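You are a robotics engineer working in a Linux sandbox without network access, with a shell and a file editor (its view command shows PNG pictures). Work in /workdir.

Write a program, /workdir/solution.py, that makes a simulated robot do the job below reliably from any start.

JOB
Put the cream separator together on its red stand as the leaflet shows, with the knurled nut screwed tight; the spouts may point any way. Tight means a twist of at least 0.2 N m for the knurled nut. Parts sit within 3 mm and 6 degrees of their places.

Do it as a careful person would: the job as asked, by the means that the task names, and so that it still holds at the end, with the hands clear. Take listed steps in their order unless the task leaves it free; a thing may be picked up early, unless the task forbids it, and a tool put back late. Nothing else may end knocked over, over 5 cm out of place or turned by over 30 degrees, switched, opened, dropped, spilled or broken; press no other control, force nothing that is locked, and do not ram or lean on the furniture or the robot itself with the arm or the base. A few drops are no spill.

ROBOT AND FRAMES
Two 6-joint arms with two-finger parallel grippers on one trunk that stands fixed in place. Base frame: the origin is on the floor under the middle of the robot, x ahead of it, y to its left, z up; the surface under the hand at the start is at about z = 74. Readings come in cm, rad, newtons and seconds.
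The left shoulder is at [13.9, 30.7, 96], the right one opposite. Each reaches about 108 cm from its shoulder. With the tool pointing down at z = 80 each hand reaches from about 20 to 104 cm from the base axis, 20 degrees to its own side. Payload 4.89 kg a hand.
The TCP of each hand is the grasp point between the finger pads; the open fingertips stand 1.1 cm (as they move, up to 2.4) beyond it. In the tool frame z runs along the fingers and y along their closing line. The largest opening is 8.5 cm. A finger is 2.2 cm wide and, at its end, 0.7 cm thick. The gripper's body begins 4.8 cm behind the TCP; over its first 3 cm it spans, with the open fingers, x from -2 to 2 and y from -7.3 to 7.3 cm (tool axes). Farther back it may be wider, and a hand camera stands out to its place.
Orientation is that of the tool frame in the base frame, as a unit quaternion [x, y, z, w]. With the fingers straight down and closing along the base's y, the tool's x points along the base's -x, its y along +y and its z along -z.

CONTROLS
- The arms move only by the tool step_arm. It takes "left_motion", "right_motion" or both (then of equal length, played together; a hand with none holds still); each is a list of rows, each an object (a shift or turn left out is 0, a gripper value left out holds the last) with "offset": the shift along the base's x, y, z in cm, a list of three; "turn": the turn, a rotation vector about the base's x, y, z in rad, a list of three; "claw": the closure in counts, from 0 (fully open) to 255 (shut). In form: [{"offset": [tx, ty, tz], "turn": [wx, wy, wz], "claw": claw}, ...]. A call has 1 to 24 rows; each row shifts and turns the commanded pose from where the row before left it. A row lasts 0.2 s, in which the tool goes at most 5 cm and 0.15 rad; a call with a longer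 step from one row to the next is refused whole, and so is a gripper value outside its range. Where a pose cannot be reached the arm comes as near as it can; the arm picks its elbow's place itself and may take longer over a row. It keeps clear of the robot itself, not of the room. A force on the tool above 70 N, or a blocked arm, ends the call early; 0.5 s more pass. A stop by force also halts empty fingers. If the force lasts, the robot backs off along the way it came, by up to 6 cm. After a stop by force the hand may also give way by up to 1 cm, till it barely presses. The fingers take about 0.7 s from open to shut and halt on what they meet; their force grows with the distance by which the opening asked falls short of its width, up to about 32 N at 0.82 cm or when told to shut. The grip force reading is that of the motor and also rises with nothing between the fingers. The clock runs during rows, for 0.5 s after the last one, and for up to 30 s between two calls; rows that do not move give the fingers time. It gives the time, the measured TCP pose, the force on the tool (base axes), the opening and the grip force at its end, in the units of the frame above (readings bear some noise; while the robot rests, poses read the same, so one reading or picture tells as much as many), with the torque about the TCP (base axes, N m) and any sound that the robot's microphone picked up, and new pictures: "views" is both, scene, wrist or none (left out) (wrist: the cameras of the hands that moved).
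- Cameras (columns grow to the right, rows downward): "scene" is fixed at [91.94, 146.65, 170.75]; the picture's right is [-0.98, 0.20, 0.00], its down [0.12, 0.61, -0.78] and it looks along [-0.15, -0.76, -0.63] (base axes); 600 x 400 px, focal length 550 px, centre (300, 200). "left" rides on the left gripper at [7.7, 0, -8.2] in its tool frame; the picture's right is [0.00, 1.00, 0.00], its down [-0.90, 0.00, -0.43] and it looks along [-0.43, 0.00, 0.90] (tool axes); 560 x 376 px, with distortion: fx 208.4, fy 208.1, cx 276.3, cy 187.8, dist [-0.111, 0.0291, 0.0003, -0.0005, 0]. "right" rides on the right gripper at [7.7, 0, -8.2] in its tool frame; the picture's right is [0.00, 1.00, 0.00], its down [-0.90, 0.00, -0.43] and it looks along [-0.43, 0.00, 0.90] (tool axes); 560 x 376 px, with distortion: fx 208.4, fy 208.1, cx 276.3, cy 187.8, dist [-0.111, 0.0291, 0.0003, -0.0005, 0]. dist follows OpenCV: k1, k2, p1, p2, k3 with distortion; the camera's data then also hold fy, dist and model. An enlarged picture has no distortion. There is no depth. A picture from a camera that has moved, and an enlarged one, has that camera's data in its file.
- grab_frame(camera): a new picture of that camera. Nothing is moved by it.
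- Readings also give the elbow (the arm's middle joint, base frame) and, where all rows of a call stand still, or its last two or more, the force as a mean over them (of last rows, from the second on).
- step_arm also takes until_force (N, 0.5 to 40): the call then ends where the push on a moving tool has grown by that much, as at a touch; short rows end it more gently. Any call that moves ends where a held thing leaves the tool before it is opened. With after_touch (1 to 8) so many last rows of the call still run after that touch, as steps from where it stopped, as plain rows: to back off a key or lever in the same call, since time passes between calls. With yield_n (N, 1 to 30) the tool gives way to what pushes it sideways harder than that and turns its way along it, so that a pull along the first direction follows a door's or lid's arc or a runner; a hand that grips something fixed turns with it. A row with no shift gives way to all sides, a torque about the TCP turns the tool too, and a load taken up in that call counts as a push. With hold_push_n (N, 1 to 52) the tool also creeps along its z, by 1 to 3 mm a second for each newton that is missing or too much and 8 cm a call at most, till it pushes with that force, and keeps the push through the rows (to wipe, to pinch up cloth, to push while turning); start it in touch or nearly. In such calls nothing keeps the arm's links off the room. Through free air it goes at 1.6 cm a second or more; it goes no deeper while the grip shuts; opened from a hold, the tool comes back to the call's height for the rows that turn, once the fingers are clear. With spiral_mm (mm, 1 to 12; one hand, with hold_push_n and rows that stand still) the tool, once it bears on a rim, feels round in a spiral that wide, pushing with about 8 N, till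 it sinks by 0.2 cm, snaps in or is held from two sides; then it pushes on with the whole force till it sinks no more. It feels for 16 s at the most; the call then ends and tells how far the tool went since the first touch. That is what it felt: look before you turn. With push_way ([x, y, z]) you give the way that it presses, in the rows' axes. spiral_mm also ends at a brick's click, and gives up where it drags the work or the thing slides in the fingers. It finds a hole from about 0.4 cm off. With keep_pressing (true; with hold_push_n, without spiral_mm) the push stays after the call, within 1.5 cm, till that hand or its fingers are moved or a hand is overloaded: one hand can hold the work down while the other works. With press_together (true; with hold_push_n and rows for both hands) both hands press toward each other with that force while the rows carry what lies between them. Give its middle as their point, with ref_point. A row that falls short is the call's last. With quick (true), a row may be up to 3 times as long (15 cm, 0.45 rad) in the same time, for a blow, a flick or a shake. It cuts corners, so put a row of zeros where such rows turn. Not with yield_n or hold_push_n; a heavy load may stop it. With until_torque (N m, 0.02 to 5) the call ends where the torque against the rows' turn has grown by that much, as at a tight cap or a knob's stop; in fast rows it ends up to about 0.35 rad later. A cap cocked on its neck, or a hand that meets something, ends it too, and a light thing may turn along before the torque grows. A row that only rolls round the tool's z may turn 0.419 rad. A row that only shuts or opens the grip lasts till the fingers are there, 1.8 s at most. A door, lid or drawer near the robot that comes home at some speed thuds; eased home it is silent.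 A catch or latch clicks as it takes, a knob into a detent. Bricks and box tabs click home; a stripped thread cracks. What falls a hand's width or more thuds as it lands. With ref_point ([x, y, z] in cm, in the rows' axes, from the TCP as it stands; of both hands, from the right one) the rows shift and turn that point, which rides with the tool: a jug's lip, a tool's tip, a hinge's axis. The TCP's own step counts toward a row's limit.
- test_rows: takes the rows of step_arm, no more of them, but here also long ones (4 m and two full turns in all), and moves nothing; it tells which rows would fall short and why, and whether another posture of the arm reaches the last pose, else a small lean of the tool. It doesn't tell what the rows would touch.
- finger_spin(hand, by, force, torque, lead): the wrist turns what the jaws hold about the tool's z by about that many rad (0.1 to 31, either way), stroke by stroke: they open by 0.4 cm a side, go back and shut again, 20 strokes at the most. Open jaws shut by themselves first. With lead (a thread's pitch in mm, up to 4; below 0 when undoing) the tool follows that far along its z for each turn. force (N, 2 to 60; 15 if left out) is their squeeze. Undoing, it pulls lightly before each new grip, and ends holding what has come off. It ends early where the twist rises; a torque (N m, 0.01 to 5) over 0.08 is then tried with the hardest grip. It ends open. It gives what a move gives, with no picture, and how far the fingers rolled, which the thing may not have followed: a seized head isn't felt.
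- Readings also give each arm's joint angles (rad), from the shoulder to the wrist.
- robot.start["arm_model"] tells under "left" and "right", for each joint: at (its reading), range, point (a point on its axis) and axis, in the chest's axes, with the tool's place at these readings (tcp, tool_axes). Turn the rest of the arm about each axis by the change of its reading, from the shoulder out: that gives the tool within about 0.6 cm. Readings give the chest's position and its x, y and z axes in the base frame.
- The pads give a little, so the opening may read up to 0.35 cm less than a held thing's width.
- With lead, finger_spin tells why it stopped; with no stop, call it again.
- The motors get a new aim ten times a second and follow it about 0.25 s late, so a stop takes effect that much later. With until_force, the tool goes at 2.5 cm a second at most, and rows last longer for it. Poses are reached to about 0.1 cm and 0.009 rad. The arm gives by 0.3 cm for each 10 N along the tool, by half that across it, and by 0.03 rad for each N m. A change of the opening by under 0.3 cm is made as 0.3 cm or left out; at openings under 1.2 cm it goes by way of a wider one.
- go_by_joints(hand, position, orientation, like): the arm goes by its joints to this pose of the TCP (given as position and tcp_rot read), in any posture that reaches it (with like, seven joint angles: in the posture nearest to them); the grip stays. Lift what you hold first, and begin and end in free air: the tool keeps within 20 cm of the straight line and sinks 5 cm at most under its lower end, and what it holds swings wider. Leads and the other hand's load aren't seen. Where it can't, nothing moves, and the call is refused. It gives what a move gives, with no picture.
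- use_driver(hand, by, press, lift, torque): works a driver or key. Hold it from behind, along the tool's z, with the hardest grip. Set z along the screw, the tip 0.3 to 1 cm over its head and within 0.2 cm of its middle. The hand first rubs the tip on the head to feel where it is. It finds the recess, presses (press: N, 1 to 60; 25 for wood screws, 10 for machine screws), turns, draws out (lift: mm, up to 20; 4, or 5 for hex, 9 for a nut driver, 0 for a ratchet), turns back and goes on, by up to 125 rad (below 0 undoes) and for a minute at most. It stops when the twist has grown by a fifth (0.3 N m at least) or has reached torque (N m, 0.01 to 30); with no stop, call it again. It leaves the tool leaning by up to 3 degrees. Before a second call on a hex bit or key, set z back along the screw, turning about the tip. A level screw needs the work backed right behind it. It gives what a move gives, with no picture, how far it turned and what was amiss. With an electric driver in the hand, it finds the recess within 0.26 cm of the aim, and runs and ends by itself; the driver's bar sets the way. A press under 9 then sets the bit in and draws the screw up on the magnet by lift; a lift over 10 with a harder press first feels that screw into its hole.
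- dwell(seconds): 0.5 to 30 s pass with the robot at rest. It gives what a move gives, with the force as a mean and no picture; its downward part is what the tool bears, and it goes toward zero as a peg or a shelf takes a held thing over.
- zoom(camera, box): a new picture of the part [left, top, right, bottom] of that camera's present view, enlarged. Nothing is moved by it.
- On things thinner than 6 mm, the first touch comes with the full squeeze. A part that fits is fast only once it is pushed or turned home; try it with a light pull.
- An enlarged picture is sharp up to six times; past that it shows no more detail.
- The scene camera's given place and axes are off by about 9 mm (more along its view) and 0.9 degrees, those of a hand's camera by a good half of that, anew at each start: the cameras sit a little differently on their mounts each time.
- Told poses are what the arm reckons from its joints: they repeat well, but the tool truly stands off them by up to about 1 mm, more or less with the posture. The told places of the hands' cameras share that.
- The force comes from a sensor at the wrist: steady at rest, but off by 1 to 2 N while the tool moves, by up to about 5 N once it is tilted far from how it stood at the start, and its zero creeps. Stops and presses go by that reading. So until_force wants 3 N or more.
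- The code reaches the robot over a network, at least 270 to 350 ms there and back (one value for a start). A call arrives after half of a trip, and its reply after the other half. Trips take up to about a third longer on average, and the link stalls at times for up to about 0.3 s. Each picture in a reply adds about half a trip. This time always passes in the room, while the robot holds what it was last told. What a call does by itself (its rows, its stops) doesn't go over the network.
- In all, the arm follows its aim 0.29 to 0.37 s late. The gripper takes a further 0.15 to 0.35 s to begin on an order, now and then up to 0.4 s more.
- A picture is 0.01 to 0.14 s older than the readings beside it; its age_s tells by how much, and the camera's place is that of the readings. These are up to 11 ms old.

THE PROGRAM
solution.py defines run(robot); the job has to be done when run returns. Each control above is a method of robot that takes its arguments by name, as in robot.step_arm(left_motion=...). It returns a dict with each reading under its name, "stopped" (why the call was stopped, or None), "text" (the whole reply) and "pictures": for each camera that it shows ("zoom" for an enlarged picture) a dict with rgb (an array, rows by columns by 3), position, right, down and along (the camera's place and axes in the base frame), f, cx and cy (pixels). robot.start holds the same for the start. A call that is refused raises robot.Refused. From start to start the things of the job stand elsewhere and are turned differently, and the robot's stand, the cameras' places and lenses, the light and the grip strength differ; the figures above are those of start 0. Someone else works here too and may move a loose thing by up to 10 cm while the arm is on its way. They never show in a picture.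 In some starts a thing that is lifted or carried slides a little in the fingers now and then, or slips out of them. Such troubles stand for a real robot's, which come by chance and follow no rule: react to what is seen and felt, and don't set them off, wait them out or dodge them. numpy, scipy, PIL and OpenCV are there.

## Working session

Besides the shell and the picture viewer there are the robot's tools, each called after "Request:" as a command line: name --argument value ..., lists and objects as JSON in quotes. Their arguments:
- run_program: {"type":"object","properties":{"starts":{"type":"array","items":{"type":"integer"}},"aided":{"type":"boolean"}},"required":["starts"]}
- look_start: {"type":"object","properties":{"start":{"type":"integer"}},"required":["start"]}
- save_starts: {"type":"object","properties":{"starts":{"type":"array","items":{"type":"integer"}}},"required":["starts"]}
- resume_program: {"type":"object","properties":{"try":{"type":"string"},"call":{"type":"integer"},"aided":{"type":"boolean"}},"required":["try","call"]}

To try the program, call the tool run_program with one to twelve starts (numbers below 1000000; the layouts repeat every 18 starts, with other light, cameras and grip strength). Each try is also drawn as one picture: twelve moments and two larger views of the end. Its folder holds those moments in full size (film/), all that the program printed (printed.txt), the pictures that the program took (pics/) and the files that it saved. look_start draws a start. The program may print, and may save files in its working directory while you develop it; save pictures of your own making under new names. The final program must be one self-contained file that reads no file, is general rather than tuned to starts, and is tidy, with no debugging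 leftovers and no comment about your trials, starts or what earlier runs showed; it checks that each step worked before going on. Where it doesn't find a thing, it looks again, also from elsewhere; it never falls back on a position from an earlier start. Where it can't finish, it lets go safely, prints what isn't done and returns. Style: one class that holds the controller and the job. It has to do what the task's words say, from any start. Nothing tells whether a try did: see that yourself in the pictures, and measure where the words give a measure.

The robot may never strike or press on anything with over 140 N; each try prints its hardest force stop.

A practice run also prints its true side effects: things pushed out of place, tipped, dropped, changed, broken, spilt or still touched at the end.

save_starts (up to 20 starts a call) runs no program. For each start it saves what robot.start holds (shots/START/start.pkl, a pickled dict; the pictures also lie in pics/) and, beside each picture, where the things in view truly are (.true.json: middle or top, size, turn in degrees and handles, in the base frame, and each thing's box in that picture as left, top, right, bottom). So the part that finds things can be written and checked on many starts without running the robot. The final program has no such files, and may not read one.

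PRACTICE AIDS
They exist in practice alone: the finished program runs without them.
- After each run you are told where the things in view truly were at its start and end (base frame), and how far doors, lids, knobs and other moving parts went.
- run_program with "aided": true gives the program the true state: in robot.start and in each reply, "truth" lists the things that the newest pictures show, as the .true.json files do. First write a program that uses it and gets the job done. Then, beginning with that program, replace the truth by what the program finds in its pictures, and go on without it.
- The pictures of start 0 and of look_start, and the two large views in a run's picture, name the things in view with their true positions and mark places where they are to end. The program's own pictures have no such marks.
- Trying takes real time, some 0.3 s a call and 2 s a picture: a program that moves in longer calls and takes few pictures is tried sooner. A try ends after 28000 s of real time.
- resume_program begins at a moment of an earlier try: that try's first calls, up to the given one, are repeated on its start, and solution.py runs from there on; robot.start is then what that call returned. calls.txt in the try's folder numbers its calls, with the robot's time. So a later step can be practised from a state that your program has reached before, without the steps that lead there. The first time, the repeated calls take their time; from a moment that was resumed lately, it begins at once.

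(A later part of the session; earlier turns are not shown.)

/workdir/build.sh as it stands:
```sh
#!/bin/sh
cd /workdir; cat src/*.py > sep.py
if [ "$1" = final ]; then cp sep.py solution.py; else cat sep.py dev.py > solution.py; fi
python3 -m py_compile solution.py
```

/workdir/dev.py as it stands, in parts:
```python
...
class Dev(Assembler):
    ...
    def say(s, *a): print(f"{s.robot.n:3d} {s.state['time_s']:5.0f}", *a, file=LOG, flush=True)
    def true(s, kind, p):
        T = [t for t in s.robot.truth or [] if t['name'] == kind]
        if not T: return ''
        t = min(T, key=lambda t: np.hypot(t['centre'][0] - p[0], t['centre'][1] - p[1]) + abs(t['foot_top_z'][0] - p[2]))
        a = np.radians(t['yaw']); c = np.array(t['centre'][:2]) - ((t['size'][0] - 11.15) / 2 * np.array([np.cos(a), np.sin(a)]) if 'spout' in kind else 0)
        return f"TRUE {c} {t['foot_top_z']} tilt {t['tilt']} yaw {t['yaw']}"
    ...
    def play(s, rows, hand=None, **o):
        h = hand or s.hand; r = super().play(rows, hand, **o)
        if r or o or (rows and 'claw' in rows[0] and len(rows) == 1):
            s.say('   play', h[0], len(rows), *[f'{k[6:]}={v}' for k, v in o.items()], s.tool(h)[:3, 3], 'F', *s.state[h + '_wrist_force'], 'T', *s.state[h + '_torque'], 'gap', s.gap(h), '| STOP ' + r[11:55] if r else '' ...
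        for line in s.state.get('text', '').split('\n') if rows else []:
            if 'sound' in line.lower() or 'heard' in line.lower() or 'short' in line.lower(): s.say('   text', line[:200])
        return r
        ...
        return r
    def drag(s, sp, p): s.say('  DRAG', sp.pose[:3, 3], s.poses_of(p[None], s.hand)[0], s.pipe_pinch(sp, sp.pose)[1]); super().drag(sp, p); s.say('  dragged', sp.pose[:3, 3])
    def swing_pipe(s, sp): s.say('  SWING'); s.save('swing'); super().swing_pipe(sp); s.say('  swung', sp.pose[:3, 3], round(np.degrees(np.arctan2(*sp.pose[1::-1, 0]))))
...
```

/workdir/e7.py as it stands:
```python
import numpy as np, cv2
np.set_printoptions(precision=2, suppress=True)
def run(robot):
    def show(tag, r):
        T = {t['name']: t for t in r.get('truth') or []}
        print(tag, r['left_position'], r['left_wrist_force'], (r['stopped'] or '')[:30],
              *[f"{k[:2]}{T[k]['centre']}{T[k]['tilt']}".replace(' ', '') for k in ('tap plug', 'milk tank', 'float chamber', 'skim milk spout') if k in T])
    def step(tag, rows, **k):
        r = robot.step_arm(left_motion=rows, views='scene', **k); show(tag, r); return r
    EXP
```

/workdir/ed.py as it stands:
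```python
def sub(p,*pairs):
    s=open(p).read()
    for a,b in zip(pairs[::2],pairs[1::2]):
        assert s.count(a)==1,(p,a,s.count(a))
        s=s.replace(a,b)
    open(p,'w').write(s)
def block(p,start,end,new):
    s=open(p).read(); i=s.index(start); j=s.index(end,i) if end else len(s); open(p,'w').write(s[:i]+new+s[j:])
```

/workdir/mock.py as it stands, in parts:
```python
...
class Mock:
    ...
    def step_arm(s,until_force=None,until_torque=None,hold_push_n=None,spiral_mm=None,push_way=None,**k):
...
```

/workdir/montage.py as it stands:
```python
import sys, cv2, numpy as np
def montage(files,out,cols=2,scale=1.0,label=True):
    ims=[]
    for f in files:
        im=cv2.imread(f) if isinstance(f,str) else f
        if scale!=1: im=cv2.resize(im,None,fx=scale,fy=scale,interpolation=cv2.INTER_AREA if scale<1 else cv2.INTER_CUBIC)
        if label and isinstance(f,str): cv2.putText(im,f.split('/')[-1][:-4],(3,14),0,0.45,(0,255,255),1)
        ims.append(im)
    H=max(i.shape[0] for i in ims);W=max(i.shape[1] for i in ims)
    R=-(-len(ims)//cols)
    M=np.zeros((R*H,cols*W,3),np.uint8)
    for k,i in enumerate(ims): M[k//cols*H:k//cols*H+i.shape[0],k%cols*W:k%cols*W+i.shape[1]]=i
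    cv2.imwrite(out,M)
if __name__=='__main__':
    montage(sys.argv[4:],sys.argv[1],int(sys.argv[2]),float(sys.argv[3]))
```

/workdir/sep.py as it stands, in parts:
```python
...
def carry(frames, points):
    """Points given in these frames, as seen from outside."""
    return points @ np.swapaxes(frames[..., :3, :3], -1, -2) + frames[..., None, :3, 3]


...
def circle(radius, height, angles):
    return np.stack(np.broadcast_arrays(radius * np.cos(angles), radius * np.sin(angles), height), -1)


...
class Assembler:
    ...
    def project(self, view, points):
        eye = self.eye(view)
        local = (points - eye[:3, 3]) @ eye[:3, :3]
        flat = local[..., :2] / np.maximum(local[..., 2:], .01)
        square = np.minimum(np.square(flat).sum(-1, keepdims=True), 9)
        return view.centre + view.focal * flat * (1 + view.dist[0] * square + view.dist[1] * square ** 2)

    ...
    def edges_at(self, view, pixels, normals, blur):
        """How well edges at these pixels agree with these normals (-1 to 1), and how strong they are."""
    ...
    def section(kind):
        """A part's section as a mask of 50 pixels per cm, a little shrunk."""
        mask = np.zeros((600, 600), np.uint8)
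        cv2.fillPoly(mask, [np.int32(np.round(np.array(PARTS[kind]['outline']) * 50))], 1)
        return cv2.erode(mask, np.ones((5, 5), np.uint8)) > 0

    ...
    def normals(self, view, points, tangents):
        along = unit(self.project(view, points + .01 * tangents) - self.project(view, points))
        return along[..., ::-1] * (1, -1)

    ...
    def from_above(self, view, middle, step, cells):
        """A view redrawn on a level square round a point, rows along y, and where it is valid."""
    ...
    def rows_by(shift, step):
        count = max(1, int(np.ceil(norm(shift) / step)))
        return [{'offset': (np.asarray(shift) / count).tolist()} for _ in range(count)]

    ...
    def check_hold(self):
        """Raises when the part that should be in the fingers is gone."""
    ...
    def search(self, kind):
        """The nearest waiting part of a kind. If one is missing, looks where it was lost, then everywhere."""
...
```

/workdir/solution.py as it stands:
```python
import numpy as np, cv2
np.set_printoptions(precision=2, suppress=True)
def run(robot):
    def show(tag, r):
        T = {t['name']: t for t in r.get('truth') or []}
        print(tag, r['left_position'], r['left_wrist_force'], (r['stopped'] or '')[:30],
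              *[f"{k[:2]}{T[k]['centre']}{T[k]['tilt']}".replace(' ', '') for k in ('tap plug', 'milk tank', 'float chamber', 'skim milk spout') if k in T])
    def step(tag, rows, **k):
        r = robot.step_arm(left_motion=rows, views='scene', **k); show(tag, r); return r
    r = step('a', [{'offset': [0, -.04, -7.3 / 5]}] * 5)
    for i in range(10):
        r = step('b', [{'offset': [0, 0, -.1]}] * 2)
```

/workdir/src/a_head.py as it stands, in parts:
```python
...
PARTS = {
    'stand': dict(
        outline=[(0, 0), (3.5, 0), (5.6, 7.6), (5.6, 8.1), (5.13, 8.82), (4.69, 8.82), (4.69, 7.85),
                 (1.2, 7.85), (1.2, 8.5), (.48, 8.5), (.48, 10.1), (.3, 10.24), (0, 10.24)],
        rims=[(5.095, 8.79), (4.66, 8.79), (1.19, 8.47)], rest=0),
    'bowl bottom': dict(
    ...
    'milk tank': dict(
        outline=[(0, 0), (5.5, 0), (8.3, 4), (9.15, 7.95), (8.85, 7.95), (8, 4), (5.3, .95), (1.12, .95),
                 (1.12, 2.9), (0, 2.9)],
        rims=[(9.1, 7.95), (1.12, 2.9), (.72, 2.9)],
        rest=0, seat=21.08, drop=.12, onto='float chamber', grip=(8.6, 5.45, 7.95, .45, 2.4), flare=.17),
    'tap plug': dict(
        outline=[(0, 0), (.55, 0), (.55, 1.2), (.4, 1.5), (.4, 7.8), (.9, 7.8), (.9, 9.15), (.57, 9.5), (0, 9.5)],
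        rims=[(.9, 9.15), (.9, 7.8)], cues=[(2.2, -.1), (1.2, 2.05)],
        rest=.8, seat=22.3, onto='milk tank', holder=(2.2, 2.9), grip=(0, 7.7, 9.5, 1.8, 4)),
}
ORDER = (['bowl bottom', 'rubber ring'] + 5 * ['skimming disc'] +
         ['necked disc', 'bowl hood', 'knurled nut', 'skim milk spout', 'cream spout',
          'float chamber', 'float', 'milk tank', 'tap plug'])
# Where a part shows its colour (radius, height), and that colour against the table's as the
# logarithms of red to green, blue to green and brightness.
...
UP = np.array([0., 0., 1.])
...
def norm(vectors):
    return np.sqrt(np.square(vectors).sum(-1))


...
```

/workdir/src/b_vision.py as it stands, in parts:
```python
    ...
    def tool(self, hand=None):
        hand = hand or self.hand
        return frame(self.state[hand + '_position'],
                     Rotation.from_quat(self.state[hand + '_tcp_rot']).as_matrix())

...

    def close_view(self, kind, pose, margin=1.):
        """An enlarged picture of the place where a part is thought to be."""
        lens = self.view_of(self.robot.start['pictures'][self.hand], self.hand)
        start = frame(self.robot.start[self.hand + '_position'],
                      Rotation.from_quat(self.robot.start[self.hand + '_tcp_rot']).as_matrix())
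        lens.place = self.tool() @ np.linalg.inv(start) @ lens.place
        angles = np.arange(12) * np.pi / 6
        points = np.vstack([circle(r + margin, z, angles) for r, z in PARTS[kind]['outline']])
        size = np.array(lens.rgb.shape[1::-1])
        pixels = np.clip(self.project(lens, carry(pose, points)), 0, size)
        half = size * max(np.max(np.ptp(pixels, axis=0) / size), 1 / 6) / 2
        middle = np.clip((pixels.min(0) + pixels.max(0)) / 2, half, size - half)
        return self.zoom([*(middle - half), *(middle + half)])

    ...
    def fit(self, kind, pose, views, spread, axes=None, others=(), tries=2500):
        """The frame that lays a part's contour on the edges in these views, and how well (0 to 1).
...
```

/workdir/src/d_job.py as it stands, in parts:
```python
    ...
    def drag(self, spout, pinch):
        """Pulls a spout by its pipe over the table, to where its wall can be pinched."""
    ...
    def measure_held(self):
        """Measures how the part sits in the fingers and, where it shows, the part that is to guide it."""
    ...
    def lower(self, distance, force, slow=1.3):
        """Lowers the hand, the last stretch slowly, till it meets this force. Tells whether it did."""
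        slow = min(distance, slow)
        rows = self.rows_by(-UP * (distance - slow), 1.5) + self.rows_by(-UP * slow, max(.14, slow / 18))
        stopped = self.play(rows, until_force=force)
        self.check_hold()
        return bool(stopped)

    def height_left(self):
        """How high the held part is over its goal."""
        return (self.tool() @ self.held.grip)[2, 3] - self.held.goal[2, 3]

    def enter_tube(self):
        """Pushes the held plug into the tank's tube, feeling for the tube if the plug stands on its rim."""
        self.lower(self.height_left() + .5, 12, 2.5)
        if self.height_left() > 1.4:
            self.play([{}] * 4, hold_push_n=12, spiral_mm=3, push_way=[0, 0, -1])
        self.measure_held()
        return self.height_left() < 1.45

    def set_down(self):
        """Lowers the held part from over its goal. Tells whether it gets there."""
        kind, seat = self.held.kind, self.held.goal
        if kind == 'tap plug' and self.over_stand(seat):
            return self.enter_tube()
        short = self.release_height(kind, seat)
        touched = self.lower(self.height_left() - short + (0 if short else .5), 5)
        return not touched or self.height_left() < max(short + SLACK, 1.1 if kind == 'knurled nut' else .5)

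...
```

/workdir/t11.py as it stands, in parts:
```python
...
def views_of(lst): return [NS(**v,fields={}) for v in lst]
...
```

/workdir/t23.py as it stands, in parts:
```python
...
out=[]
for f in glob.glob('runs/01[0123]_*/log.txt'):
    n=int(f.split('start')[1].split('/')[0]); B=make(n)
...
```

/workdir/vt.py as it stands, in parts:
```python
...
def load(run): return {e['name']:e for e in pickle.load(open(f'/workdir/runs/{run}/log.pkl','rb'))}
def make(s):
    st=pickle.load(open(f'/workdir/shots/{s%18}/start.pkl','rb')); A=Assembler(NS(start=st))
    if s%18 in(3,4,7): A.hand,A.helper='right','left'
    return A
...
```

Request:
resume_program --try "014_start12" --call 192 --aided true

```text
start 12: the program ran to its end; ended at 379 s after 11 calls; force stops 0; side effects: sep plug is still touched; picture: runs/018_start12/film.png
truly, at the start (base frame, cm): bowl bottom middle [53.6, 36.7, 78.6], turned -155.0 degrees; rubber ring middle [59.9, 4.0, 76.1], turned -146.0 degrees; skimming disc middle [44.7, 23.4, 77.5], turned -139.0 degrees; skimming disc middle [38.2, 17.9, 77.5], turned -139.0 degrees; skimming disc middle [31.8, 12.3, 77.5], turned -139.0 degrees; skimming disc middle [50.2, 17.0, 77.5], turned -139.0 degrees; skimming disc middle [43.8, 11.4, 77.5], turned -139.0 degrees; necked disc middle [37.4, 5.9, 78.2], turned -139.0 degrees; bowl hood middle [65.5, 20.5, 77.6], turned -155.0 degrees; skim milk spout middle [110.3, 47.4, 77.5], turned -138.0 degrees; cream spout middle [86.6, 43.1, 75.6], turned 48.0 degrees; float chamber middle [75.2, 53.5, 76.3], turned -152.0 degrees; float middle [68.2, 43.2, 75.4], turned -126.0 degrees; milk tank middle [91.4, 67.9, 77.9], turned -131.0 degrees; tap plug middle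 [50.7, -0.1, 79.5], turned -132.0 degrees; knurled nut middle [44.0, -8.0, 74.6], turned -142.0 degrees
truly, at the end (base frame, cm): bowl bottom middle [53.6, 36.7, 78.6], turned -155.0 degrees; rubber ring middle [59.9, 4.0, 76.1], turned -146.0 degrees; skimming disc middle [44.7, 23.4, 77.5], turned -139.0 degrees; skimming disc middle [38.2, 17.9, 77.5], turned -139.0 degrees; skimming disc middle [31.8, 12.3, 77.5], turned -139.0 degrees; skimming disc middle [50.2, 17.0, 77.5], turned -139.0 degrees; skimming disc middle [43.8, 11.4, 77.5], turned -139.0 degrees; necked disc middle [37.4, 5.9, 78.2], turned -139.0 degrees; bowl hood middle [65.5, 20.5, 77.6], turned -155.0 degrees; skim milk spout middle [67.8, 30.6, 85.6], turned -128.0 degrees; cream spout middle [71.6, 34.3, 90.1], turned 35.0 degrees; float chamber middle [69.6, 33.0, 93.4], turned -157.0 degrees; milk tank middle [69.6, 33.1, 99.0], turned -134.0 degrees; tap plug middle [69.6, 33.1, 101.2], turned -139.0 degrees; knurled nut middle [44.0, -8.0, 74.6], turned -142.0 degrees; separator leaflet middle [88.4, 17.8, 87.3], turned -139.0 degrees
a [69.58, 32.96, 108.12] [1.1, -0.2, 0.4]  ta[69.6,33.1,102.8]1 mi[69.6,33.1,99.0]0 fl[69.6,33.0,93.4]0 sk[67.8,30.6,85.6]0
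b [69.58, 32.96, 107.92] [1.3, -0.1, -0.3]  ta[69.6,33.1,102.6]1 mi[69.6,33.1,99.0]0 fl[69.6,33.0,93.4]0 sk[67.8,30.6,85.6]0
b [69.59, 32.96, 107.82] [1.2, -0.7, 0.1]  ta[69.6,33.1,102.5]1 mi[69.6,33.1,99.0]0 fl[69.6,33.0,93.4]0 sk[67.8,30.6,85.6]0
b [69.57, 32.99, 107.6] [0.8, -0.8, -0.1]  ta[69.6,33.1,102.3]1 mi[69.6,33.1,99.0]0 fl[69.6,33.0,93.4]0 sk[67.8,30.6,85.6]0
b [69.6, 32.95, 107.35] [1.0, -0.9, 0.1]  ta[69.6,33.1,102.0]1 mi[69.6,33.1,99.0]0 fl[69.6,33.0,93.4]0 sk[67.8,30.6,85.6]0
b [69.58, 32.96, 107.12] [0.6, -0.4, 0.1]  ta[69.6,33.1,101.8]1 mi[69.6,33.1,99.0]0 fl[69.6,33.0,93.4]0 sk[67.8,30.6,85.6]0
b [69.57, 32.96, 107.12] [0.1, -0.9, 4.3]  ta[69.6,33.1,101.8]1 mi[69.6,33.1,99.0]0 fl[69.6,33.0,93.4]0 sk[67.8,30.6,85.6]0
b [69.58, 32.94, 107.04] [0.0, -0.6, 7.0]  ta[69.6,33.1,101.7]1 mi[69.6,33.1,99.0]0 fl[69.6,33.0,93.4]0 sk[67.8,30.6,85.6]0
b [69.57, 32.95, 106.86] [0.8, -0.5, 7.1]  ta[69.6,33.1,101.5]1 mi[69.6,33.1,99.0]0 fl[69.6,33.0,93.4]0 sk[67.8,30.6,85.6]0
b [69.6, 32.95, 106.68] [0.7, -0.5, 7.3]  ta[69.6,33.1,101.4]1 mi[69.6,33.1,99.0]0 fl[69.6,33.0,93.4]0 sk[67.8,30.6,85.6]0
b [69.63, 32.93, 106.49] [0.7, -0.7, 7.4]  ta[69.6,33.1,101.2]1 mi[69.6,33.1,99.0]0 fl[69.6,33.0,93.4]0 sk[67.8,30.6,85.6]0
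```

```bash
cd /workdir; python3 - <<'EOF'
s=open('/workdir/e7.py').read()
open('/workdir/solution.py','w').write(s.replace('EXP','''r = step('a', [{'offset': [0, 0, -7.3 / 5]}] * 5)
    for i in range(11):
        r = step('b', [{'offset': [0, 0, -.035]}] * 2)'''))
EOF
```

```text
(no output)
```

Request:
resume_program --try "014_start12" --call 192 --aided true

```text
start 12: the program ran to its end; ended at 381 s after 12 calls; force stops 0; side effects: sep milk spout on the floor; sep chamber on the floor; sep plug is still touched; picture: runs/019_start12/film.png
truly, at the start (base frame, cm): bowl bottom middle [53.6, 36.7, 78.6], turned -155.0 degrees; rubber ring middle [59.9, 4.0, 76.1], turned -146.0 degrees; skimming disc middle [44.7, 23.4, 77.5], turned -139.0 degrees; skimming disc middle [38.2, 17.9, 77.5], turned -139.0 degrees; skimming disc middle [31.8, 12.3, 77.5], turned -139.0 degrees; skimming disc middle [50.2, 17.0, 77.5], turned -139.0 degrees; skimming disc middle [43.8, 11.4, 77.5], turned -139.0 degrees; necked disc middle [37.4, 5.9, 78.2], turned -139.0 degrees; bowl hood middle [65.5, 20.5, 77.6], turned -155.0 degrees; skim milk spout middle [110.3, 47.4, 77.5], turned -138.0 degrees; cream spout middle [86.6, 43.1, 75.6], turned 48.0 degrees; float chamber middle [75.2, 53.5, 76.3], turned -152.0 degrees; float middle [68.2, 43.2, 75.4], turned -126.0 degrees; milk tank middle [91.4, 67.9, 77.9], turned -131.0 degrees; tap plug middle [50.7, -0.1, 79.5], turned -132.0 degrees; knurled nut middle [44.0, -8.0, 74.6], turned -142.0 degrees
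truly, at the end (base frame, cm): bowl bottom middle [53.8, 36.9, 78.6], turned -155.0 degrees; rubber ring middle [59.9, 4.0, 76.1], turned -146.0 degrees; skimming disc middle [44.7, 23.3, 77.5], turned -131.0 degrees; skimming disc middle [38.2, 17.9, 77.5], turned -139.0 degrees; skimming disc middle [31.8, 12.3, 77.5], turned -139.0 degrees; skimming disc middle [50.2, 17.0, 77.5], turned -139.0 degrees; skimming disc middle [43.8, 11.4, 77.5], turned -139.0 degrees; necked disc middle [37.3, 5.9, 78.2], turned -139.0 degrees; bowl hood middle [65.5, 20.5, 77.6], turned -155.0 degrees; skim milk spout middle [-13.4, 48.4, 3.5], turned -19.0 degrees; cream spout middle [47.8, 30.4, 77.1], turned -142.0 degrees; float middle [81.2, 27.6, 75.5], turned 15.0 degrees; milk tank middle [70.3, 32.1, 100.7], turned -136.0 degrees; tap plug middle [70.2, 32.2, 102.9], turned -143.0 degrees; knurled nut middle [44.0, -8.0, 74.6], turned -142.0 degrees; separator leaflet middle [88.7, 17.5, 87.3], turned -139.0 degrees
a [69.6, 33.14, 108.12] [1.0, -0.2, 0.4]  ta[69.6,33.3,102.8]1 mi[69.6,33.1,99.0]0 fl[69.6,33.0,93.4]0 sk[67.8,30.6,85.6]0
b [69.6, 33.12, 108.05] [0.7, -1.0, 0.1]  ta[69.6,33.2,102.7]1 mi[69.6,33.1,99.0]0 fl[69.6,33.0,93.4]0 sk[67.8,30.6,85.6]0
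b [69.62, 33.14, 107.97] [1.3, -0.3, -2.4]  ta[70.2,32.3,103.6]1 mi[70.3,32.2,101.4]8 fl[79.4,39.8,80.0]76 sk[-23.6,73.6,13.4]140
b [69.6, 33.17, 107.9] [1.1, -0.4, -2.6]  ta[70.2,32.3,103.5]1 mi[70.3,32.2,101.3]8 fl[66.7,48.5,79.6]90 sk[-13.4,48.4,3.5]0
b [69.64, 33.14, 107.8] [0.7, -0.7, -2.7]  ta[70.2,32.3,103.5]1 mi[70.3,32.2,101.3]8 fl[51.4,62.8,41.3]89 sk[-13.4,48.4,3.5]0
b [69.63, 33.15, 107.71] [0.8, -0.5, -2.3]  ta[70.2,32.3,103.4]1 mi[70.3,32.2,101.2]8 sk[-13.4,48.4,3.5]0
b [69.64, 33.16, 107.65] [0.6, -0.8, -2.4]  ta[70.2,32.3,103.3]1 mi[70.3,32.2,101.1]8 sk[-13.4,48.4,3.5]0
b [69.65, 33.18, 107.55] [0.9, -0.6, -2.0]  ta[70.2,32.3,103.2]1 mi[70.3,32.2,101.0]8 sk[-13.4,48.4,3.5]0
b [69.64, 33.18, 107.47] [1.0, -0.5, -2.3]  ta[70.2,32.3,103.1]1 mi[70.3,32.2,100.9]8 sk[-13.4,48.4,3.5]0
b [69.67, 33.17, 107.41] [1.0, -0.4, -2.0]  ta[70.2,32.3,103.1]1 mi[70.3,32.2,100.9]8 sk[-13.4,48.4,3.5]0
b [69.65, 33.16, 107.34] [0.7, -0.3, -2.3]  ta[70.2,32.3,103.0]1 mi[70.3,32.2,100.8]8 sk[-13.4,48.4,3.5]0
b [69.63, 33.08, 107.26] [0.8, -0.9, -2.3]  ta[70.2,32.2,102.9]1 mi[70.3,32.1,100.7]8 sk[-13.4,48.4,3.5]0
```

```bash
cd /workdir; cat > e8.py <<'EOF'
import numpy as np, cv2
np.set_printoptions(precision=2, suppress=True)
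def run(robot):
    r = robot.step_arm(left_motion=[{'offset': [0, 0, -6.9 / 5]}] * 5)
    for dx, dy in PROBES:
        p = np.array(r['left_position'])
        r = robot.step_arm(left_motion=[{'offset': (np.array([69.6 + dx, 32.96 + dy, 108.45]) - p).tolist()}, {}])
        p = np.array(r['left_position'])
        r = robot.step_arm(left_motion=[{'offset': [0, 0, -.15]}] * 5, views='scene')
        T = {t['name']: t for t in r.get('truth') or []}
        print((dx, dy), r['left_position'], r['left_wrist_force'], *[f"{k[:2]}{T[k]['centre']}{T[k]['tilt']}".replace(' ', '') for k in ('tap plug', 'milk tank') if k in T])
        if T['milk tank']['tilt'] > 2: break
        r = robot.step_arm(left_motion=[{'offset': [0, 0, .4]}] * 2)
EOF
python3 - <<'EOF'
s=open('/workdir/e8.py').read()
open('/workdir/solution.py','w').write(s.replace('PROBES','[(0,-.1),(0,-.2),(0,-.3),(.1,0),(.2,0),(.3,0),(-.1,0),(-.2,0),(-.3,0),(0,.4),(0,.3),(0,.1),(0,.18)]'))
EOF
```

```text
(no output)
```

Request:
resume_program --try "014_start12" --call 192 --aided true

```text
start 12: the program ran to its end; ended at 401 s after 24 calls; force stops 0; side effects: sep plug is still touched; picture: runs/020_start12/film.png
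truly, at the start (base frame, cm): bowl bottom middle [53.6, 36.7, 78.6], turned -155.0 degrees; rubber ring middle [59.9, 4.0, 76.1], turned -146.0 degrees; skimming disc middle [44.7, 23.4, 77.5], turned -139.0 degrees; skimming disc middle [38.2, 17.9, 77.5], turned -139.0 degrees; skimming disc middle [31.8, 12.3, 77.5], turned -139.0 degrees; skimming disc middle [50.2, 17.0, 77.5], turned -139.0 degrees; skimming disc middle [43.8, 11.4, 77.5], turned -139.0 degrees; necked disc middle [37.4, 5.9, 78.2], turned -139.0 degrees; bowl hood middle [65.5, 20.5, 77.6], turned -155.0 degrees; skim milk spout middle [110.3, 47.4, 77.5], turned -138.0 degrees; cream spout middle [86.6, 43.1, 75.6], turned 48.0 degrees; float chamber middle [75.2, 53.5, 76.3], turned -152.0 degrees; float middle [68.2, 43.2, 75.4], turned -126.0 degrees; milk tank middle [91.4, 67.9, 77.9], turned -131.0 degrees; tap plug middle [50.7, -0.1, 79.5], turned -132.0 degrees; knurled nut middle [44.0, -8.0, 74.6], turned -142.0 degrees
truly, at the end (base frame, cm): bowl bottom middle [53.6, 36.7, 78.6], turned -155.0 degrees; rubber ring middle [59.9, 4.0, 76.1], turned -146.0 degrees; skimming disc middle [44.7, 23.4, 77.5], turned -139.0 degrees; skimming disc middle [38.2, 17.9, 77.5], turned -139.0 degrees; skimming disc middle [31.8, 12.3, 77.5], turned -139.0 degrees; skimming disc middle [50.2, 17.0, 77.5], turned -139.0 degrees; skimming disc middle [43.8, 11.4, 77.5], turned -139.0 degrees; necked disc middle [37.4, 5.9, 78.2], turned -139.0 degrees; bowl hood middle [63.4, 21.7, 77.6], turned -155.0 degrees; skim milk spout middle [70.7, 23.0, 83.7], turned -177.0 degrees; cream spout middle [73.9, 18.5, 78.3], turned 19.0 degrees; float chamber middle [72.8, 13.9, 79.7], turned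 -164.0 degrees; float middle [72.2, 9.7, 76.2], turned 151.0 degrees; milk tank middle [69.4, 33.1, 100.2], turned -156.0 degrees; tap plug middle [69.5, 33.0, 102.5], turned -139.0 degrees; knurled nut middle [44.0, -8.0, 74.6], turned -142.0 degrees
(0, -0.1) [69.57, 32.85, 107.72] [1.2, -0.6, 0.2] ta[69.6,33.0,102.4]1 mi[69.6,33.1,99.0]0
(0, -0.2) [69.53, 32.8, 107.66] [1.7, -0.5, 0.7] ta[69.5,32.9,102.3]1 mi[69.6,33.1,99.0]0
(0, -0.3) [69.6, 32.68, 107.65] [1.2, -0.8, -0.2] ta[69.6,32.8,102.3]1 mi[69.6,33.0,99.0]0
(0.1, 0) [69.73, 32.99, 108.16] [0.2, -0.7, 10.2] ta[69.7,33.1,102.8]1 mi[69.6,33.0,99.0]0
(0.2, 0) [69.72, 32.93, 107.69] [0.8, -1.0, 0.2] ta[69.7,33.1,102.4]1 mi[69.6,33.1,99.0]0
(0.3, 0) [69.91, 33.02, 108.18] [-0.1, -0.5, 7.9] ta[69.9,33.1,102.9]1 mi[69.6,33.1,99.0]0
(-0.1, 0) [69.51, 32.93, 107.74] [1.6, -0.8, 0.6] ta[69.5,33.1,102.4]1 mi[69.6,33.1,99.0]0
(-0.2, 0) [69.46, 32.97, 107.76] [1.3, -0.8, -2.0] ta[69.5,33.0,102.5]1 mi[69.5,33.1,100.2]9
```

```bash
cd /workdir
python3 montage.py tmp/a.png 3 0.8 runs/014_start12/f190_tapplug.png runs/014_start12/f194_tapplug.png $(ls runs/013_start27/f*tapplug.png | sed -n '2p;3p') $(ls runs/013_start22/f*tapplug.png | tail -3 | head -2); ls runs/013_start27/f*tapplug.png runs/013_start22/f*tapplug.png
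```

```text
runs/013_start22/f194_tapplug.png
runs/013_start22/f205_tapplug.png
runs/013_start22/f296_tapplug.png
runs/013_start22/f302_tapplug.png
runs/013_start22/f307_tapplug.png
runs/013_start22/f312_tapplug.png
runs/013_start27/f299_tapplug.png
runs/013_start27/f306_tapplug.png
runs/013_start27/f311_tapplug.png
runs/013_start27/f316_tapplug.png
```

View /workdir/tmp/a.png

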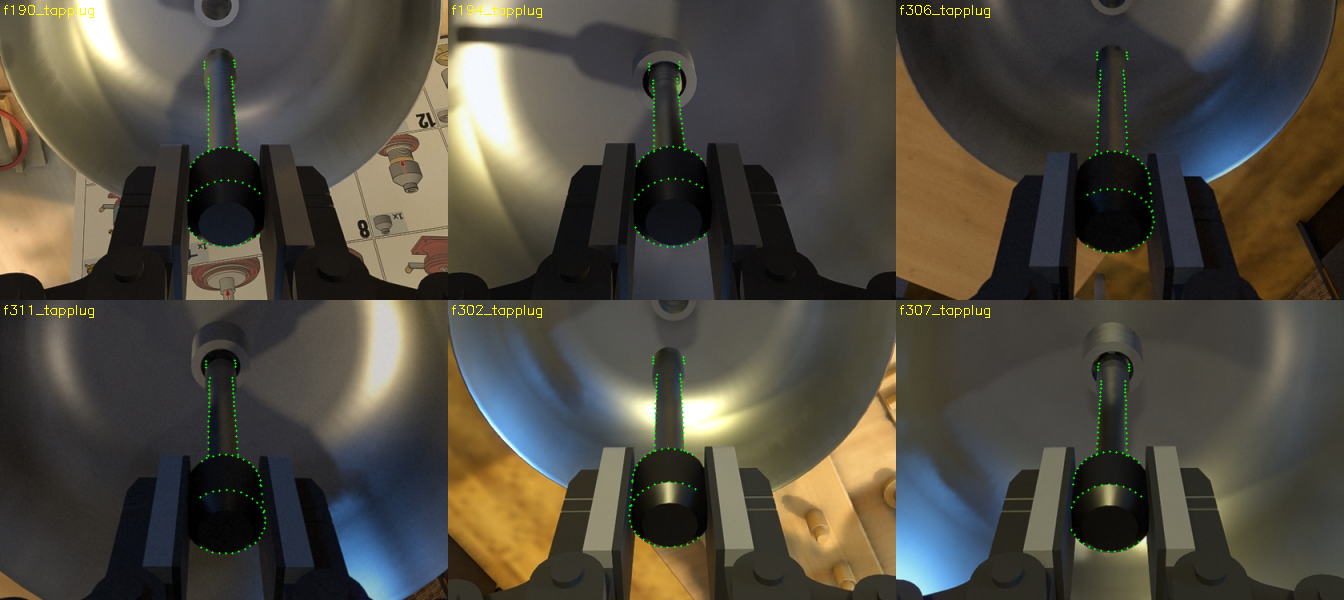

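```bash
cd /workdir; cat vt.py; cat > t24.py <<'EOF'
from t11 import *
import glob
ims=[]
for run in sorted(glob.glob('runs/013_start*'))+['runs/014_start12','runs/014_start13']:
    F=[f for f in pickle.load(open(run+'/fits.pkl','rb')) if f['kind']=='tap plug' and f['P'][2,3]>103]
    if not F: continue
    f=F[-1]; A=make(0); vars(A).update(pickle.load(open(glob.glob(run+'/state*_end.pkl')[0],'rb'))); v=views_of(f['views'])[0]
    P=f['P']; c=A.project(v,carry(P,np.array([[0,0,1.]])))[0].astype(int)
    im=np.clip(np.sqrt(v.rgb[:,:,::-1]/255.)*300,0,255).astype(np.uint8); im=cv2.copyMakeBorder(im,60,60,60,60,0)[c[1]+60-50:c[1]+60+50,c[0]+60-36:c[0]+60+36]
    im=cv2.resize(im,None,fx=3,fy=3,interpolation=cv2.INTER_CUBIC)
    for u in A.project(v,carry(P,circle(.55,0,np.arange(16)*np.pi/8))): cv2.circle(im,tuple(np.int32((u-c+(36,50)+.5)*3)),1,(0,255,0),-1)
    ims.append(im)
from montage import montage
montage(ims,'tmp/a.png',6)
EOF
python3 t24.py
```

```text
import sys,pickle,json,time,importlib,numpy as np,cv2
from types import SimpleNamespace as NS
src=''.join(open('/workdir/src/'+f).read() for f in sorted(__import__('os').listdir('/workdir/src')) if f.endswith('.py'))
open('/workdir/sep.py','w').write(src)
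import sep; from sep import *
def load(run): return {e['name']:e for e in pickle.load(open(f'/workdir/runs/{run}/log.pkl','rb'))}
def make(s):
    st=pickle.load(open(f'/workdir/shots/{s%18}/start.pkl','rb')); A=Assembler(NS(start=st))
    if s%18 in(3,4,7): A.hand,A.helper='right','left'
    return A
def truth(s):
    T={}
    for c in('left','right','scene'):
        for t in json.load(open(f'/workdir/shots/{s%18}/pics/000_{c}.true.json'))['things']:
            p=np.array([*t['centre'][:2],t['foot_top_z'][0]]); a=np.radians(t['yaw'])
            if 'spout' in t['name']: p[:2]-=(t['size'][0]-11.15)/2*np.array([np.cos(a),np.sin(a)])
            T[t['name'],tuple(t['centre'])]=(t['name'],p,a)
    return list(T.values())
def V(A,e): A.state=e['st']; return A.view_of(e['pic'],e['hand'])
def overlay(A,v,bodies,sc=1.5):
    im=cv2.resize(v.rgb[:,:,::-1].copy(),None,fx=sc,fy=sc,interpolation=cv2.INTER_CUBIC)
    for i,(k,P) in enumerate(bodies):
        pts,_=A.contour(k,P,v,bodies[:i]+bodies[i+1:])
        for u in A.project(v,carry(P,pts)): cv2.circle(im,tuple(np.round((u+.5)*sc-.5).astype(int).tolist()),1,(0,255,0),-1)
    return im
def sheet(ims,cols,name='/workdir/tmp/a.png'):
    h=max(i.shape[0] for i in ims); w=max(i.shape[1] for i in ims); out=np.zeros((h*-(-len(ims)//cols),w*cols,3),np.uint8)
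    for n,i in enumerate(ims): out[n//cols*h:n//cols*h+i.shape[0],n%cols*w:n%cols*w+i.shape[1]]=i
    cv2.imwrite(name,out)
np.set_printoptions(precision=2,suppress=True,linewidth=170)
```

View /workdir/tmp/a.png

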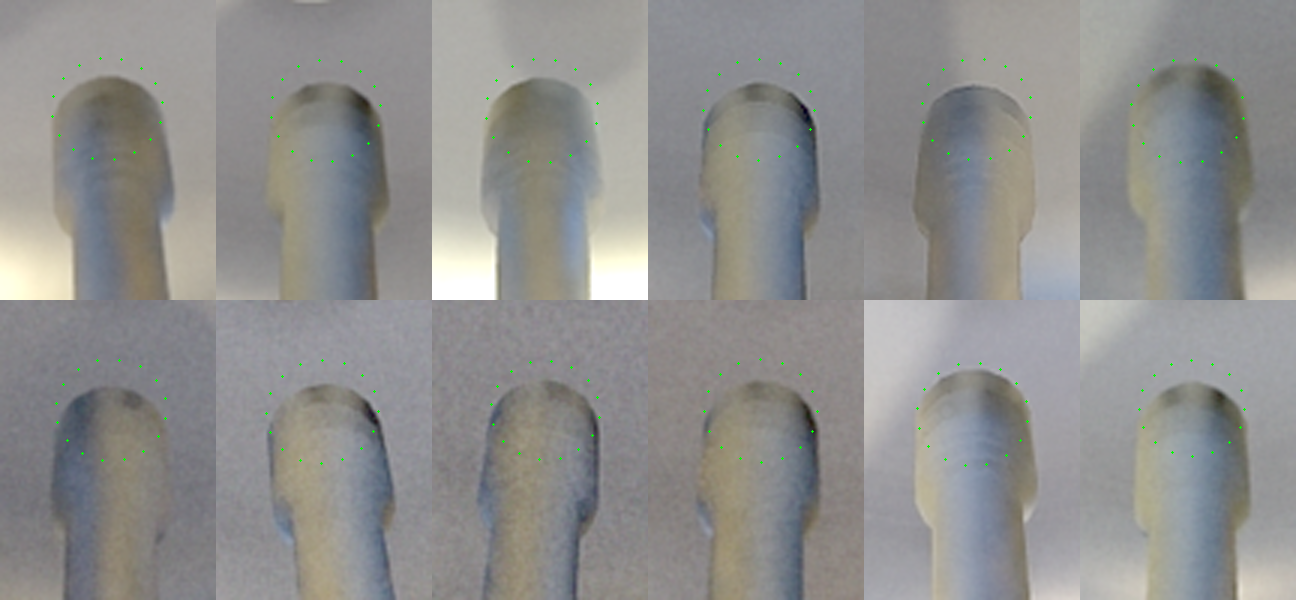

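```bash
cd /workdir; cat > t25.py <<'EOF'
from t11 import *
from montage import montage
ims=[]
F=pickle.load(open('runs/014_start11/fallen.pkl','rb'))
n,kind,around,views,tr=F[-1]
print([t for t in tr if t['name']==kind])
montage([v['rgb'][:,:,::-1].copy() for v in views],'tmp/a.png',3,.8)
print([v['rgb'].shape for v in views],[v['focal'] for v in views])
EOF
python3 t25.py
```

```text
[{'name': 'tap plug', 'centre': [45.3, -9.2, 74.8], 'size': [1.8, 1.8, 9.5], 'yaw': 35.0, 'tilt': 87, 'foot_top_z': [73.5, 76.0]}]
[(375, 560, 3), (375, 560, 3), (375, 560, 3)] [array([311.8, 311.8]), array([311.8, 311.8]), array([311.8, 311.8])]
```

View /workdir/tmp/a.png

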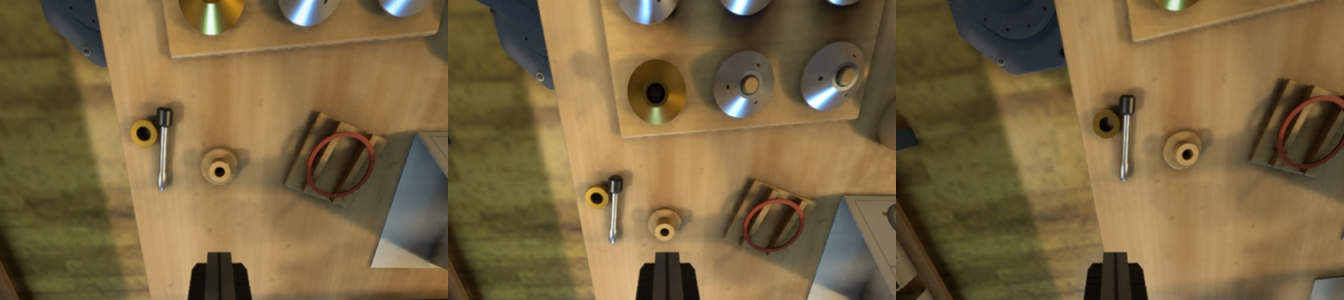

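```bash
cd /workdir; cat > t25.py <<'EOF'
from t11 import *
F=pickle.load(open('runs/014_start11/fallen.pkl','rb'))
n,kind,around,views,tr=F[-1]
A=make(11); vars(A).update(pickle.load(open('runs/014_start11/state188_fallen.pkl','rb')))
ims=[]
for v in views_of(views):
    im,_=A.from_above(v,np.array([45.3,-9.2,74.6]),.028,440); ims.append(im[:,:,::-1])
cv2.imwrite('tmp/a.png',np.hstack(ims))
EOF
python3 t25.py
```

```text
(no output)
```

View /workdir/tmp/a.png

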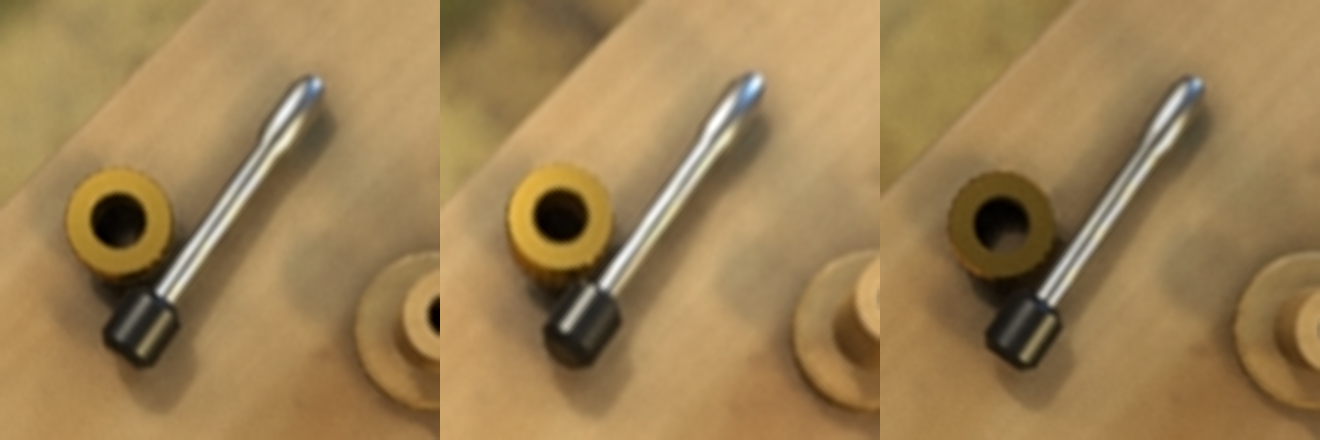

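```bash
cd /workdir; cat > t26.py <<'EOF'
from t11 import *
import glob,re
data=[]
for run in sorted(glob.glob('runs/013_start*'))+sorted(glob.glob('runs/014_start1[023]'))+sorted(glob.glob('runs/012_start*')):
    F=[f for f in pickle.load(open(run+'/fits.pkl','rb')) if f['kind']=='tap plug' and f['P'][2,3]>97.5 and f['gap']>1.5 and f['gap']<2 and f['axes'] is not None]
    if not F: continue
    f=max(F,key=lambda f:f['P'][2,3]); A=make(0); vars(A).update(pickle.load(open(glob.glob(run+'/state*_end.pkl')[0],'rb'))); A.mount_error=f['cal']
    L=[l for l in open(run+'/log.txt') if l.split()[0]==str(f['n']) and 'fit tap plug' in l][0]
    m=re.search(r'TRUE \[ *(\S+) +(\S+?) *\] \[(\S+),.*tilt (\d+)',L); data.append((run,A,f,np.array([float(x) for x in m.groups()])))
ims=[]
for r,c in ((None,0),(.4,.34),(.44,.34),(.48,.34),(.52,.34)):
    P=PARTS['tap plug']; P['outline']=[(0,0),(.33,0),(.55,.8),(.55,2),(.4,2.2),(.4,7.8),(.9,7.8),(.9,9.15),(.57,9.5),(0,9.5)]
    P['rims']=[(.9,9.15),(.9,7.8)]+([(r,(r-c)/.42)]*3 if r else [])
    E=[];Q=[]
    for run,A,f,T in data:
        A.sections['tap plug']=A.section('tap plug'); v=views_of(f['views'][:1])
        pose,q=A.fit('tap plug',f['pose'],v,f['spread'],f['axes'])
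        mid=carry(pose,UP[None]*4.75)[0]; e=np.r_[mid[:2]-T[:2],0]@f['tool'][:3,:3]; E.append([e[0],e[1],pose[2,3]-T[2],np.degrees(np.arccos(pose[2,2])),T[3]])
        pts=circle(r or .44,((r or .44)-.34)/.42,np.linspace(0,6.28,60)); w=carry(pose,pts); ok=(w-carry(pose,np.zeros((1,3))))@f['tool'][:3,0]>.1
        n=A.normals(v[0],w,circle(1,0,np.linspace(0,6.28,60)+np.pi/2)@pose[:3,:3].T); Q.append([q,A.edges_at(v[0],A.project(v[0],w[ok])[None],n[ok],1.)[0].mean()])
    E=np.array(E); print(r,'mean',E.mean(0),'sd',E.std(0),'q',np.mean(Q,0))
    if r==.44: print(E.T)
EOF
python3 t26.py
```

```text
None mean [0.02 0.04 0.04 0.87 0.38] sd [0.07 0.08 0.06 0.38 0.49] q [0.73 0.56]
0.4 mean [-0.01  0.04  0.04  0.94  0.38] sd [0.07 0.08 0.06 0.35 0.49] q [0.72 0.71]
0.44 mean [-0.01  0.04  0.03  0.85  0.38] sd [0.09 0.08 0.06 0.32 0.49] q [0.74 0.76]
[[-0.07 -0.05  0.06  0.07 -0.07  0.11 -0.06  0.07  0.15  0.1  -0.    0.01  0.07 -0.15  0.02 -0.13 -0.15 -0.03 -0.1  -0.07  0.06]
 [ 0.13 -0.07  0.13 -0.08  0.01  0.03  0.01  0.09  0.08  0.09 -0.    0.03  0.17  0.    0.03  0.06  0.11 -0.14  0.1  -0.07  0.04]
 [ 0.07  0.04  0.01  0.04  0.06  0.05  0.11  0.01  0.12  0.07 -0.06 -0.05 -0.03  0.08  0.04 -0.09  0.02  0.05 -0.13  0.13  0.04]
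 [ 0.94  0.82  0.77  0.74  0.74  1.01  1.08  0.48  0.4   0.56  1.17  0.44  0.65  1.86  0.82  1.14  0.47  0.97  1.14  0.8   0.76]
 [ 1.    1.    1.    1.    0.    1.    1.    0.    0.    0.    1.    0.    0.    0.    0.    0.    0.    0.    0.    1.    0.  ]]
0.48 mean [-0.01  0.04  0.03  0.83  0.38] sd [0.09 0.08 0.07 0.34 0.49] q [0.75 0.81]
0.52 mean [-0.01  0.04  0.03  0.84  0.38] sd [0.08 0.08 0.06 0.41 0.49] q [0.77 0.84]
```

```bash
cd /workdir; python3 - <<'EOF'
from ed import *
sub('src/a_head.py',
"""        outline=[(0, 0), (5.5, 0), (8.3, 4), (9.15, 7.95), (8.85, 7.95), (8, 4), (5.3, .95), (1.12, .95),
                 (1.12, 2.9), (0, 2.9)],
        rims=[(9.1, 7.95), (1.12, 2.9), (.72, 2.9)],""",
"""        outline=[(0, 0), (5.5, 0), (8.3, 4), (9.15, 7.95), (8.85, 7.95), (8, 4), (5.3, .95), (1.12, .95),
                 (1.12, 3), (0, 3)],
        rims=[(9.1, 7.95), (1.12, 3), (.72, 3)],""",
"""        outline=[(0, 0), (.55, 0), (.55, 1.2), (.4, 1.5), (.4, 7.8), (.9, 7.8), (.9, 9.15), (.57, 9.5), (0, 9.5)],
""",
"""        outline=[(0, 0), (.35, 0), (.55, .55), (.55, 2), (.4, 2.2), (.4, 7.8), (.9, 7.8), (.9, 9.15),
                 (.57, 9.5), (0, 9.5)],
""",
"""grip=(0, 7.7, 9.5, 1.8, 4)),
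}""",
"""grip=(0, 7.7, 9.5, 1.8, 4)),
    # The two ends that have to meet closely, each as it sits in the tap plug's frame when that is home.
    'plug foot': dict(
        outline=[(0, 0), (.35, 0), (.55, .55), (.55, 2), (.4, 2.2), (.4, 4.5), (0, 4.5)], rims=[(.51, .41)]),
    'tube': dict(outline=[(0, 0), (1.12, 0), (1.12, 1.8), (0, 1.8)], rims=[(1.12, 1.8), (.72, 1.8)]),
}""")
sub('src/b_vision.py',"def close_view(self, kind, pose, margin=1.):","def close_view(self, kind, pose):","circle(r + margin, z, angles)","circle(r + 1.5, z, angles)")
s=open('src/d_job.py').read()
import re
s,n=re.subn(r"(close_view\([^()]*), 1\.5\)",r"\1)",s); print(n); open('src/d_job.py','w').write(s)
block('src/d_job.py',"    def enter_tube(self):","    def set_down(self):",'''    def hover(self, height):
        """Brings the held part exactly over its goal, this high."""
        for _ in range(4):
            miss = (self.held.goal - self.tool() @ self.held.grip)[:3, 3] + height * UP
            if norm(miss * (1, 1, .2)) > .04:
                self.play(self.rows_by(miss, 1))
        self.check_hold()

    def enter_tube(self):
        """Lines the held plug's foot up with the tank's tube, both seen in one picture, and pushes it in."""
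        plug = self.held
        self.hover(6.3)
        view = self.close_view('tube', plug.goal)
        foot, quality = self.fit('plug foot', self.tool() @ plug.grip, [view], (.12, .12, 0, 0, 0, 0))
        if quality > .25:
            plug.grip = np.linalg.inv(self.tool()) @ foot
        tube, quality = self.fit('tube', plug.goal, [view], (.2, .2, 0, 0, 0, 0), others=[(plug.kind, foot)])
        if quality > .4:
            plug.goal = tube
        self.hover(2.2)
        self.lower(self.height_left() + .5, 12, 2.7)
        if self.height_left() > 1.4:
            self.play([{}] * 4, hold_push_n=12, spiral_mm=3, push_way=[0, 0, -1])
        self.measure_held()
        return self.height_left() < 1.45

''')
sub('dev.py',"T = [t for t in s.robot.truth or [] if t['name'] == kind]","kind = {'plug foot': 'tap plug', 'tube': 'milk tank'}.get(kind, kind); T = [t for t in s.robot.truth or [] if t['name'] == kind]",
"    def drag(s,","    def hover(s, h): super().hover(h); s.say('  hover', h, (s.tool() @ s.held.grip - s.held.goal)[:3, 3], s.tool()[:3, 3])\n    def drag(s,")
EOF
grep -n "close_view" src/*.py | cut -c1-150
cat > plan.py <<'EOF'
RESUME = None
SLACKS = {}
def tweak(which, d):
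    d.only = ['cream spout', 'milk tank', 'tap plug']
    PARTS['cream spout'].update(onto='stand', seat=8.15); PARTS['milk tank'].update(onto='cream spout', seat=8.15 + 2.53); PARTS['tap plug']['seat'] = 22.3 - 21.08 + 10.68
EOF
./build.sh; grep -h "inspect\|TRUE" runs/012_start0/log.txt | grep -i "cream\|chamber" | cut -c1-160 | tail -8
```

```text
4
src/b_vision.py:49:    def close_view(self, kind, pose):
src/d_job.py:50:                views.append(self.close_view('stand', stand))
src/d_job.py:105:            if self.locate(thing, [self.close_view(kind, thing.pose)], .5) < 1:
src/d_job.py:244:        view = self.close_view(thing.kind, pose)
src/d_job.py:280:        view = self.close_view('tube', plug.goal)
src/d_job.py:338:            view = self.close_view(kind, expected)
 29    54    fit cream spout q0.88 [83.7  38.77 74.  ] d [0.05 0.   0.02] tilt [ 0. -0.] TRUE [83.66 38.74] [74.0, 77.3] tilt 0 yaw 42.0
 35    66    fit cream spout q0.85 [69.7  32.82 86.97] d [ 0.03 -0.01  0.2 ] tilt [-2.3  0.4] TRUE [69.61 32.84] [86.5, 90.5] tilt 2 yaw 28.0
 40    75    fit cream spout q0.91 [69.6  32.95 82.15] d [-0.07  0.01  0.05] tilt [0.1 0.4] TRUE [69.51 32.94] [82.1, 85.4] tilt 0 yaw 28.0
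 40    75   inspect cream spout True miss [-0.07  0.01  0.05]
 42    78    fit float chamber q0.93 [77.03 56.74 73.96] d [ 0.02 -0.18 -0.03] tilt [-0. -0.] TRUE [77.  56.8] [74.0, 78.7] tilt 0 yaw -142.0
 48    91    fit float chamber q0.89 [69.86 32.88 88.07] d [ 0.17 -0.1   0.18] tilt [-1.4 -0.9] TRUE [69.7 32.9] [87.9, 93.0] tilt 2 yaw -127.0
 52    98    fit float chamber q0.90 [69.66 33.04 84.65] d [ 0.04  0.1  -0.1 ] tilt [0.4 0.6] TRUE [69.5 33. ] [84.7, 89.4] tilt 0 yaw -127.0
 52    98   inspect float chamber True miss [ 0.04  0.1  -0.1 ]
```

```bash
cd /workdir; cat > plan.py <<'EOF'
RESUME = None
SLACKS = {}
def tweak(which, d):
    d.only = ['skim milk spout', 'cream spout', 'float chamber', 'float', 'milk tank', 'tap plug']
EOF
./build.sh; timeout 500 python3 mock.py 0 2>&1 | tail -5
```

```text
The separator is put together.
0 t=574 calls=164 cpu=9 bowl bot y-0.7 t-0.0 r6.8|rubber r y0.8 t-0.8 r1.6|skimming y0.0 t-0.0 r3.9|skimming y0.3 t-0.0 r4.2|skimming y0.0 t-0.0 r3.8|skimming y0.3 t-0.0 r4.3|skimming y-0.3 t-0.0 r4.2|necked d y-0.3 t-0.0 r5.6|bowl hoo y0.0 t-0.0 r3.2|knurled  y0.5 t-0.0 r4.2|HOLD y0.00 t1.2 r1.0|stroke 5.9|skim mil y-2.4 t-0.8 r6.9|cream sp y-0.1 t-0.0 r5.1|float ch y-0.1 t-0.0 r4.6|float y-0.5 t-0.0 r1.6|milk tan y-0.5 t-0.0 r12.4|tap plug y-0.6 t-0.0 r9.5
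```

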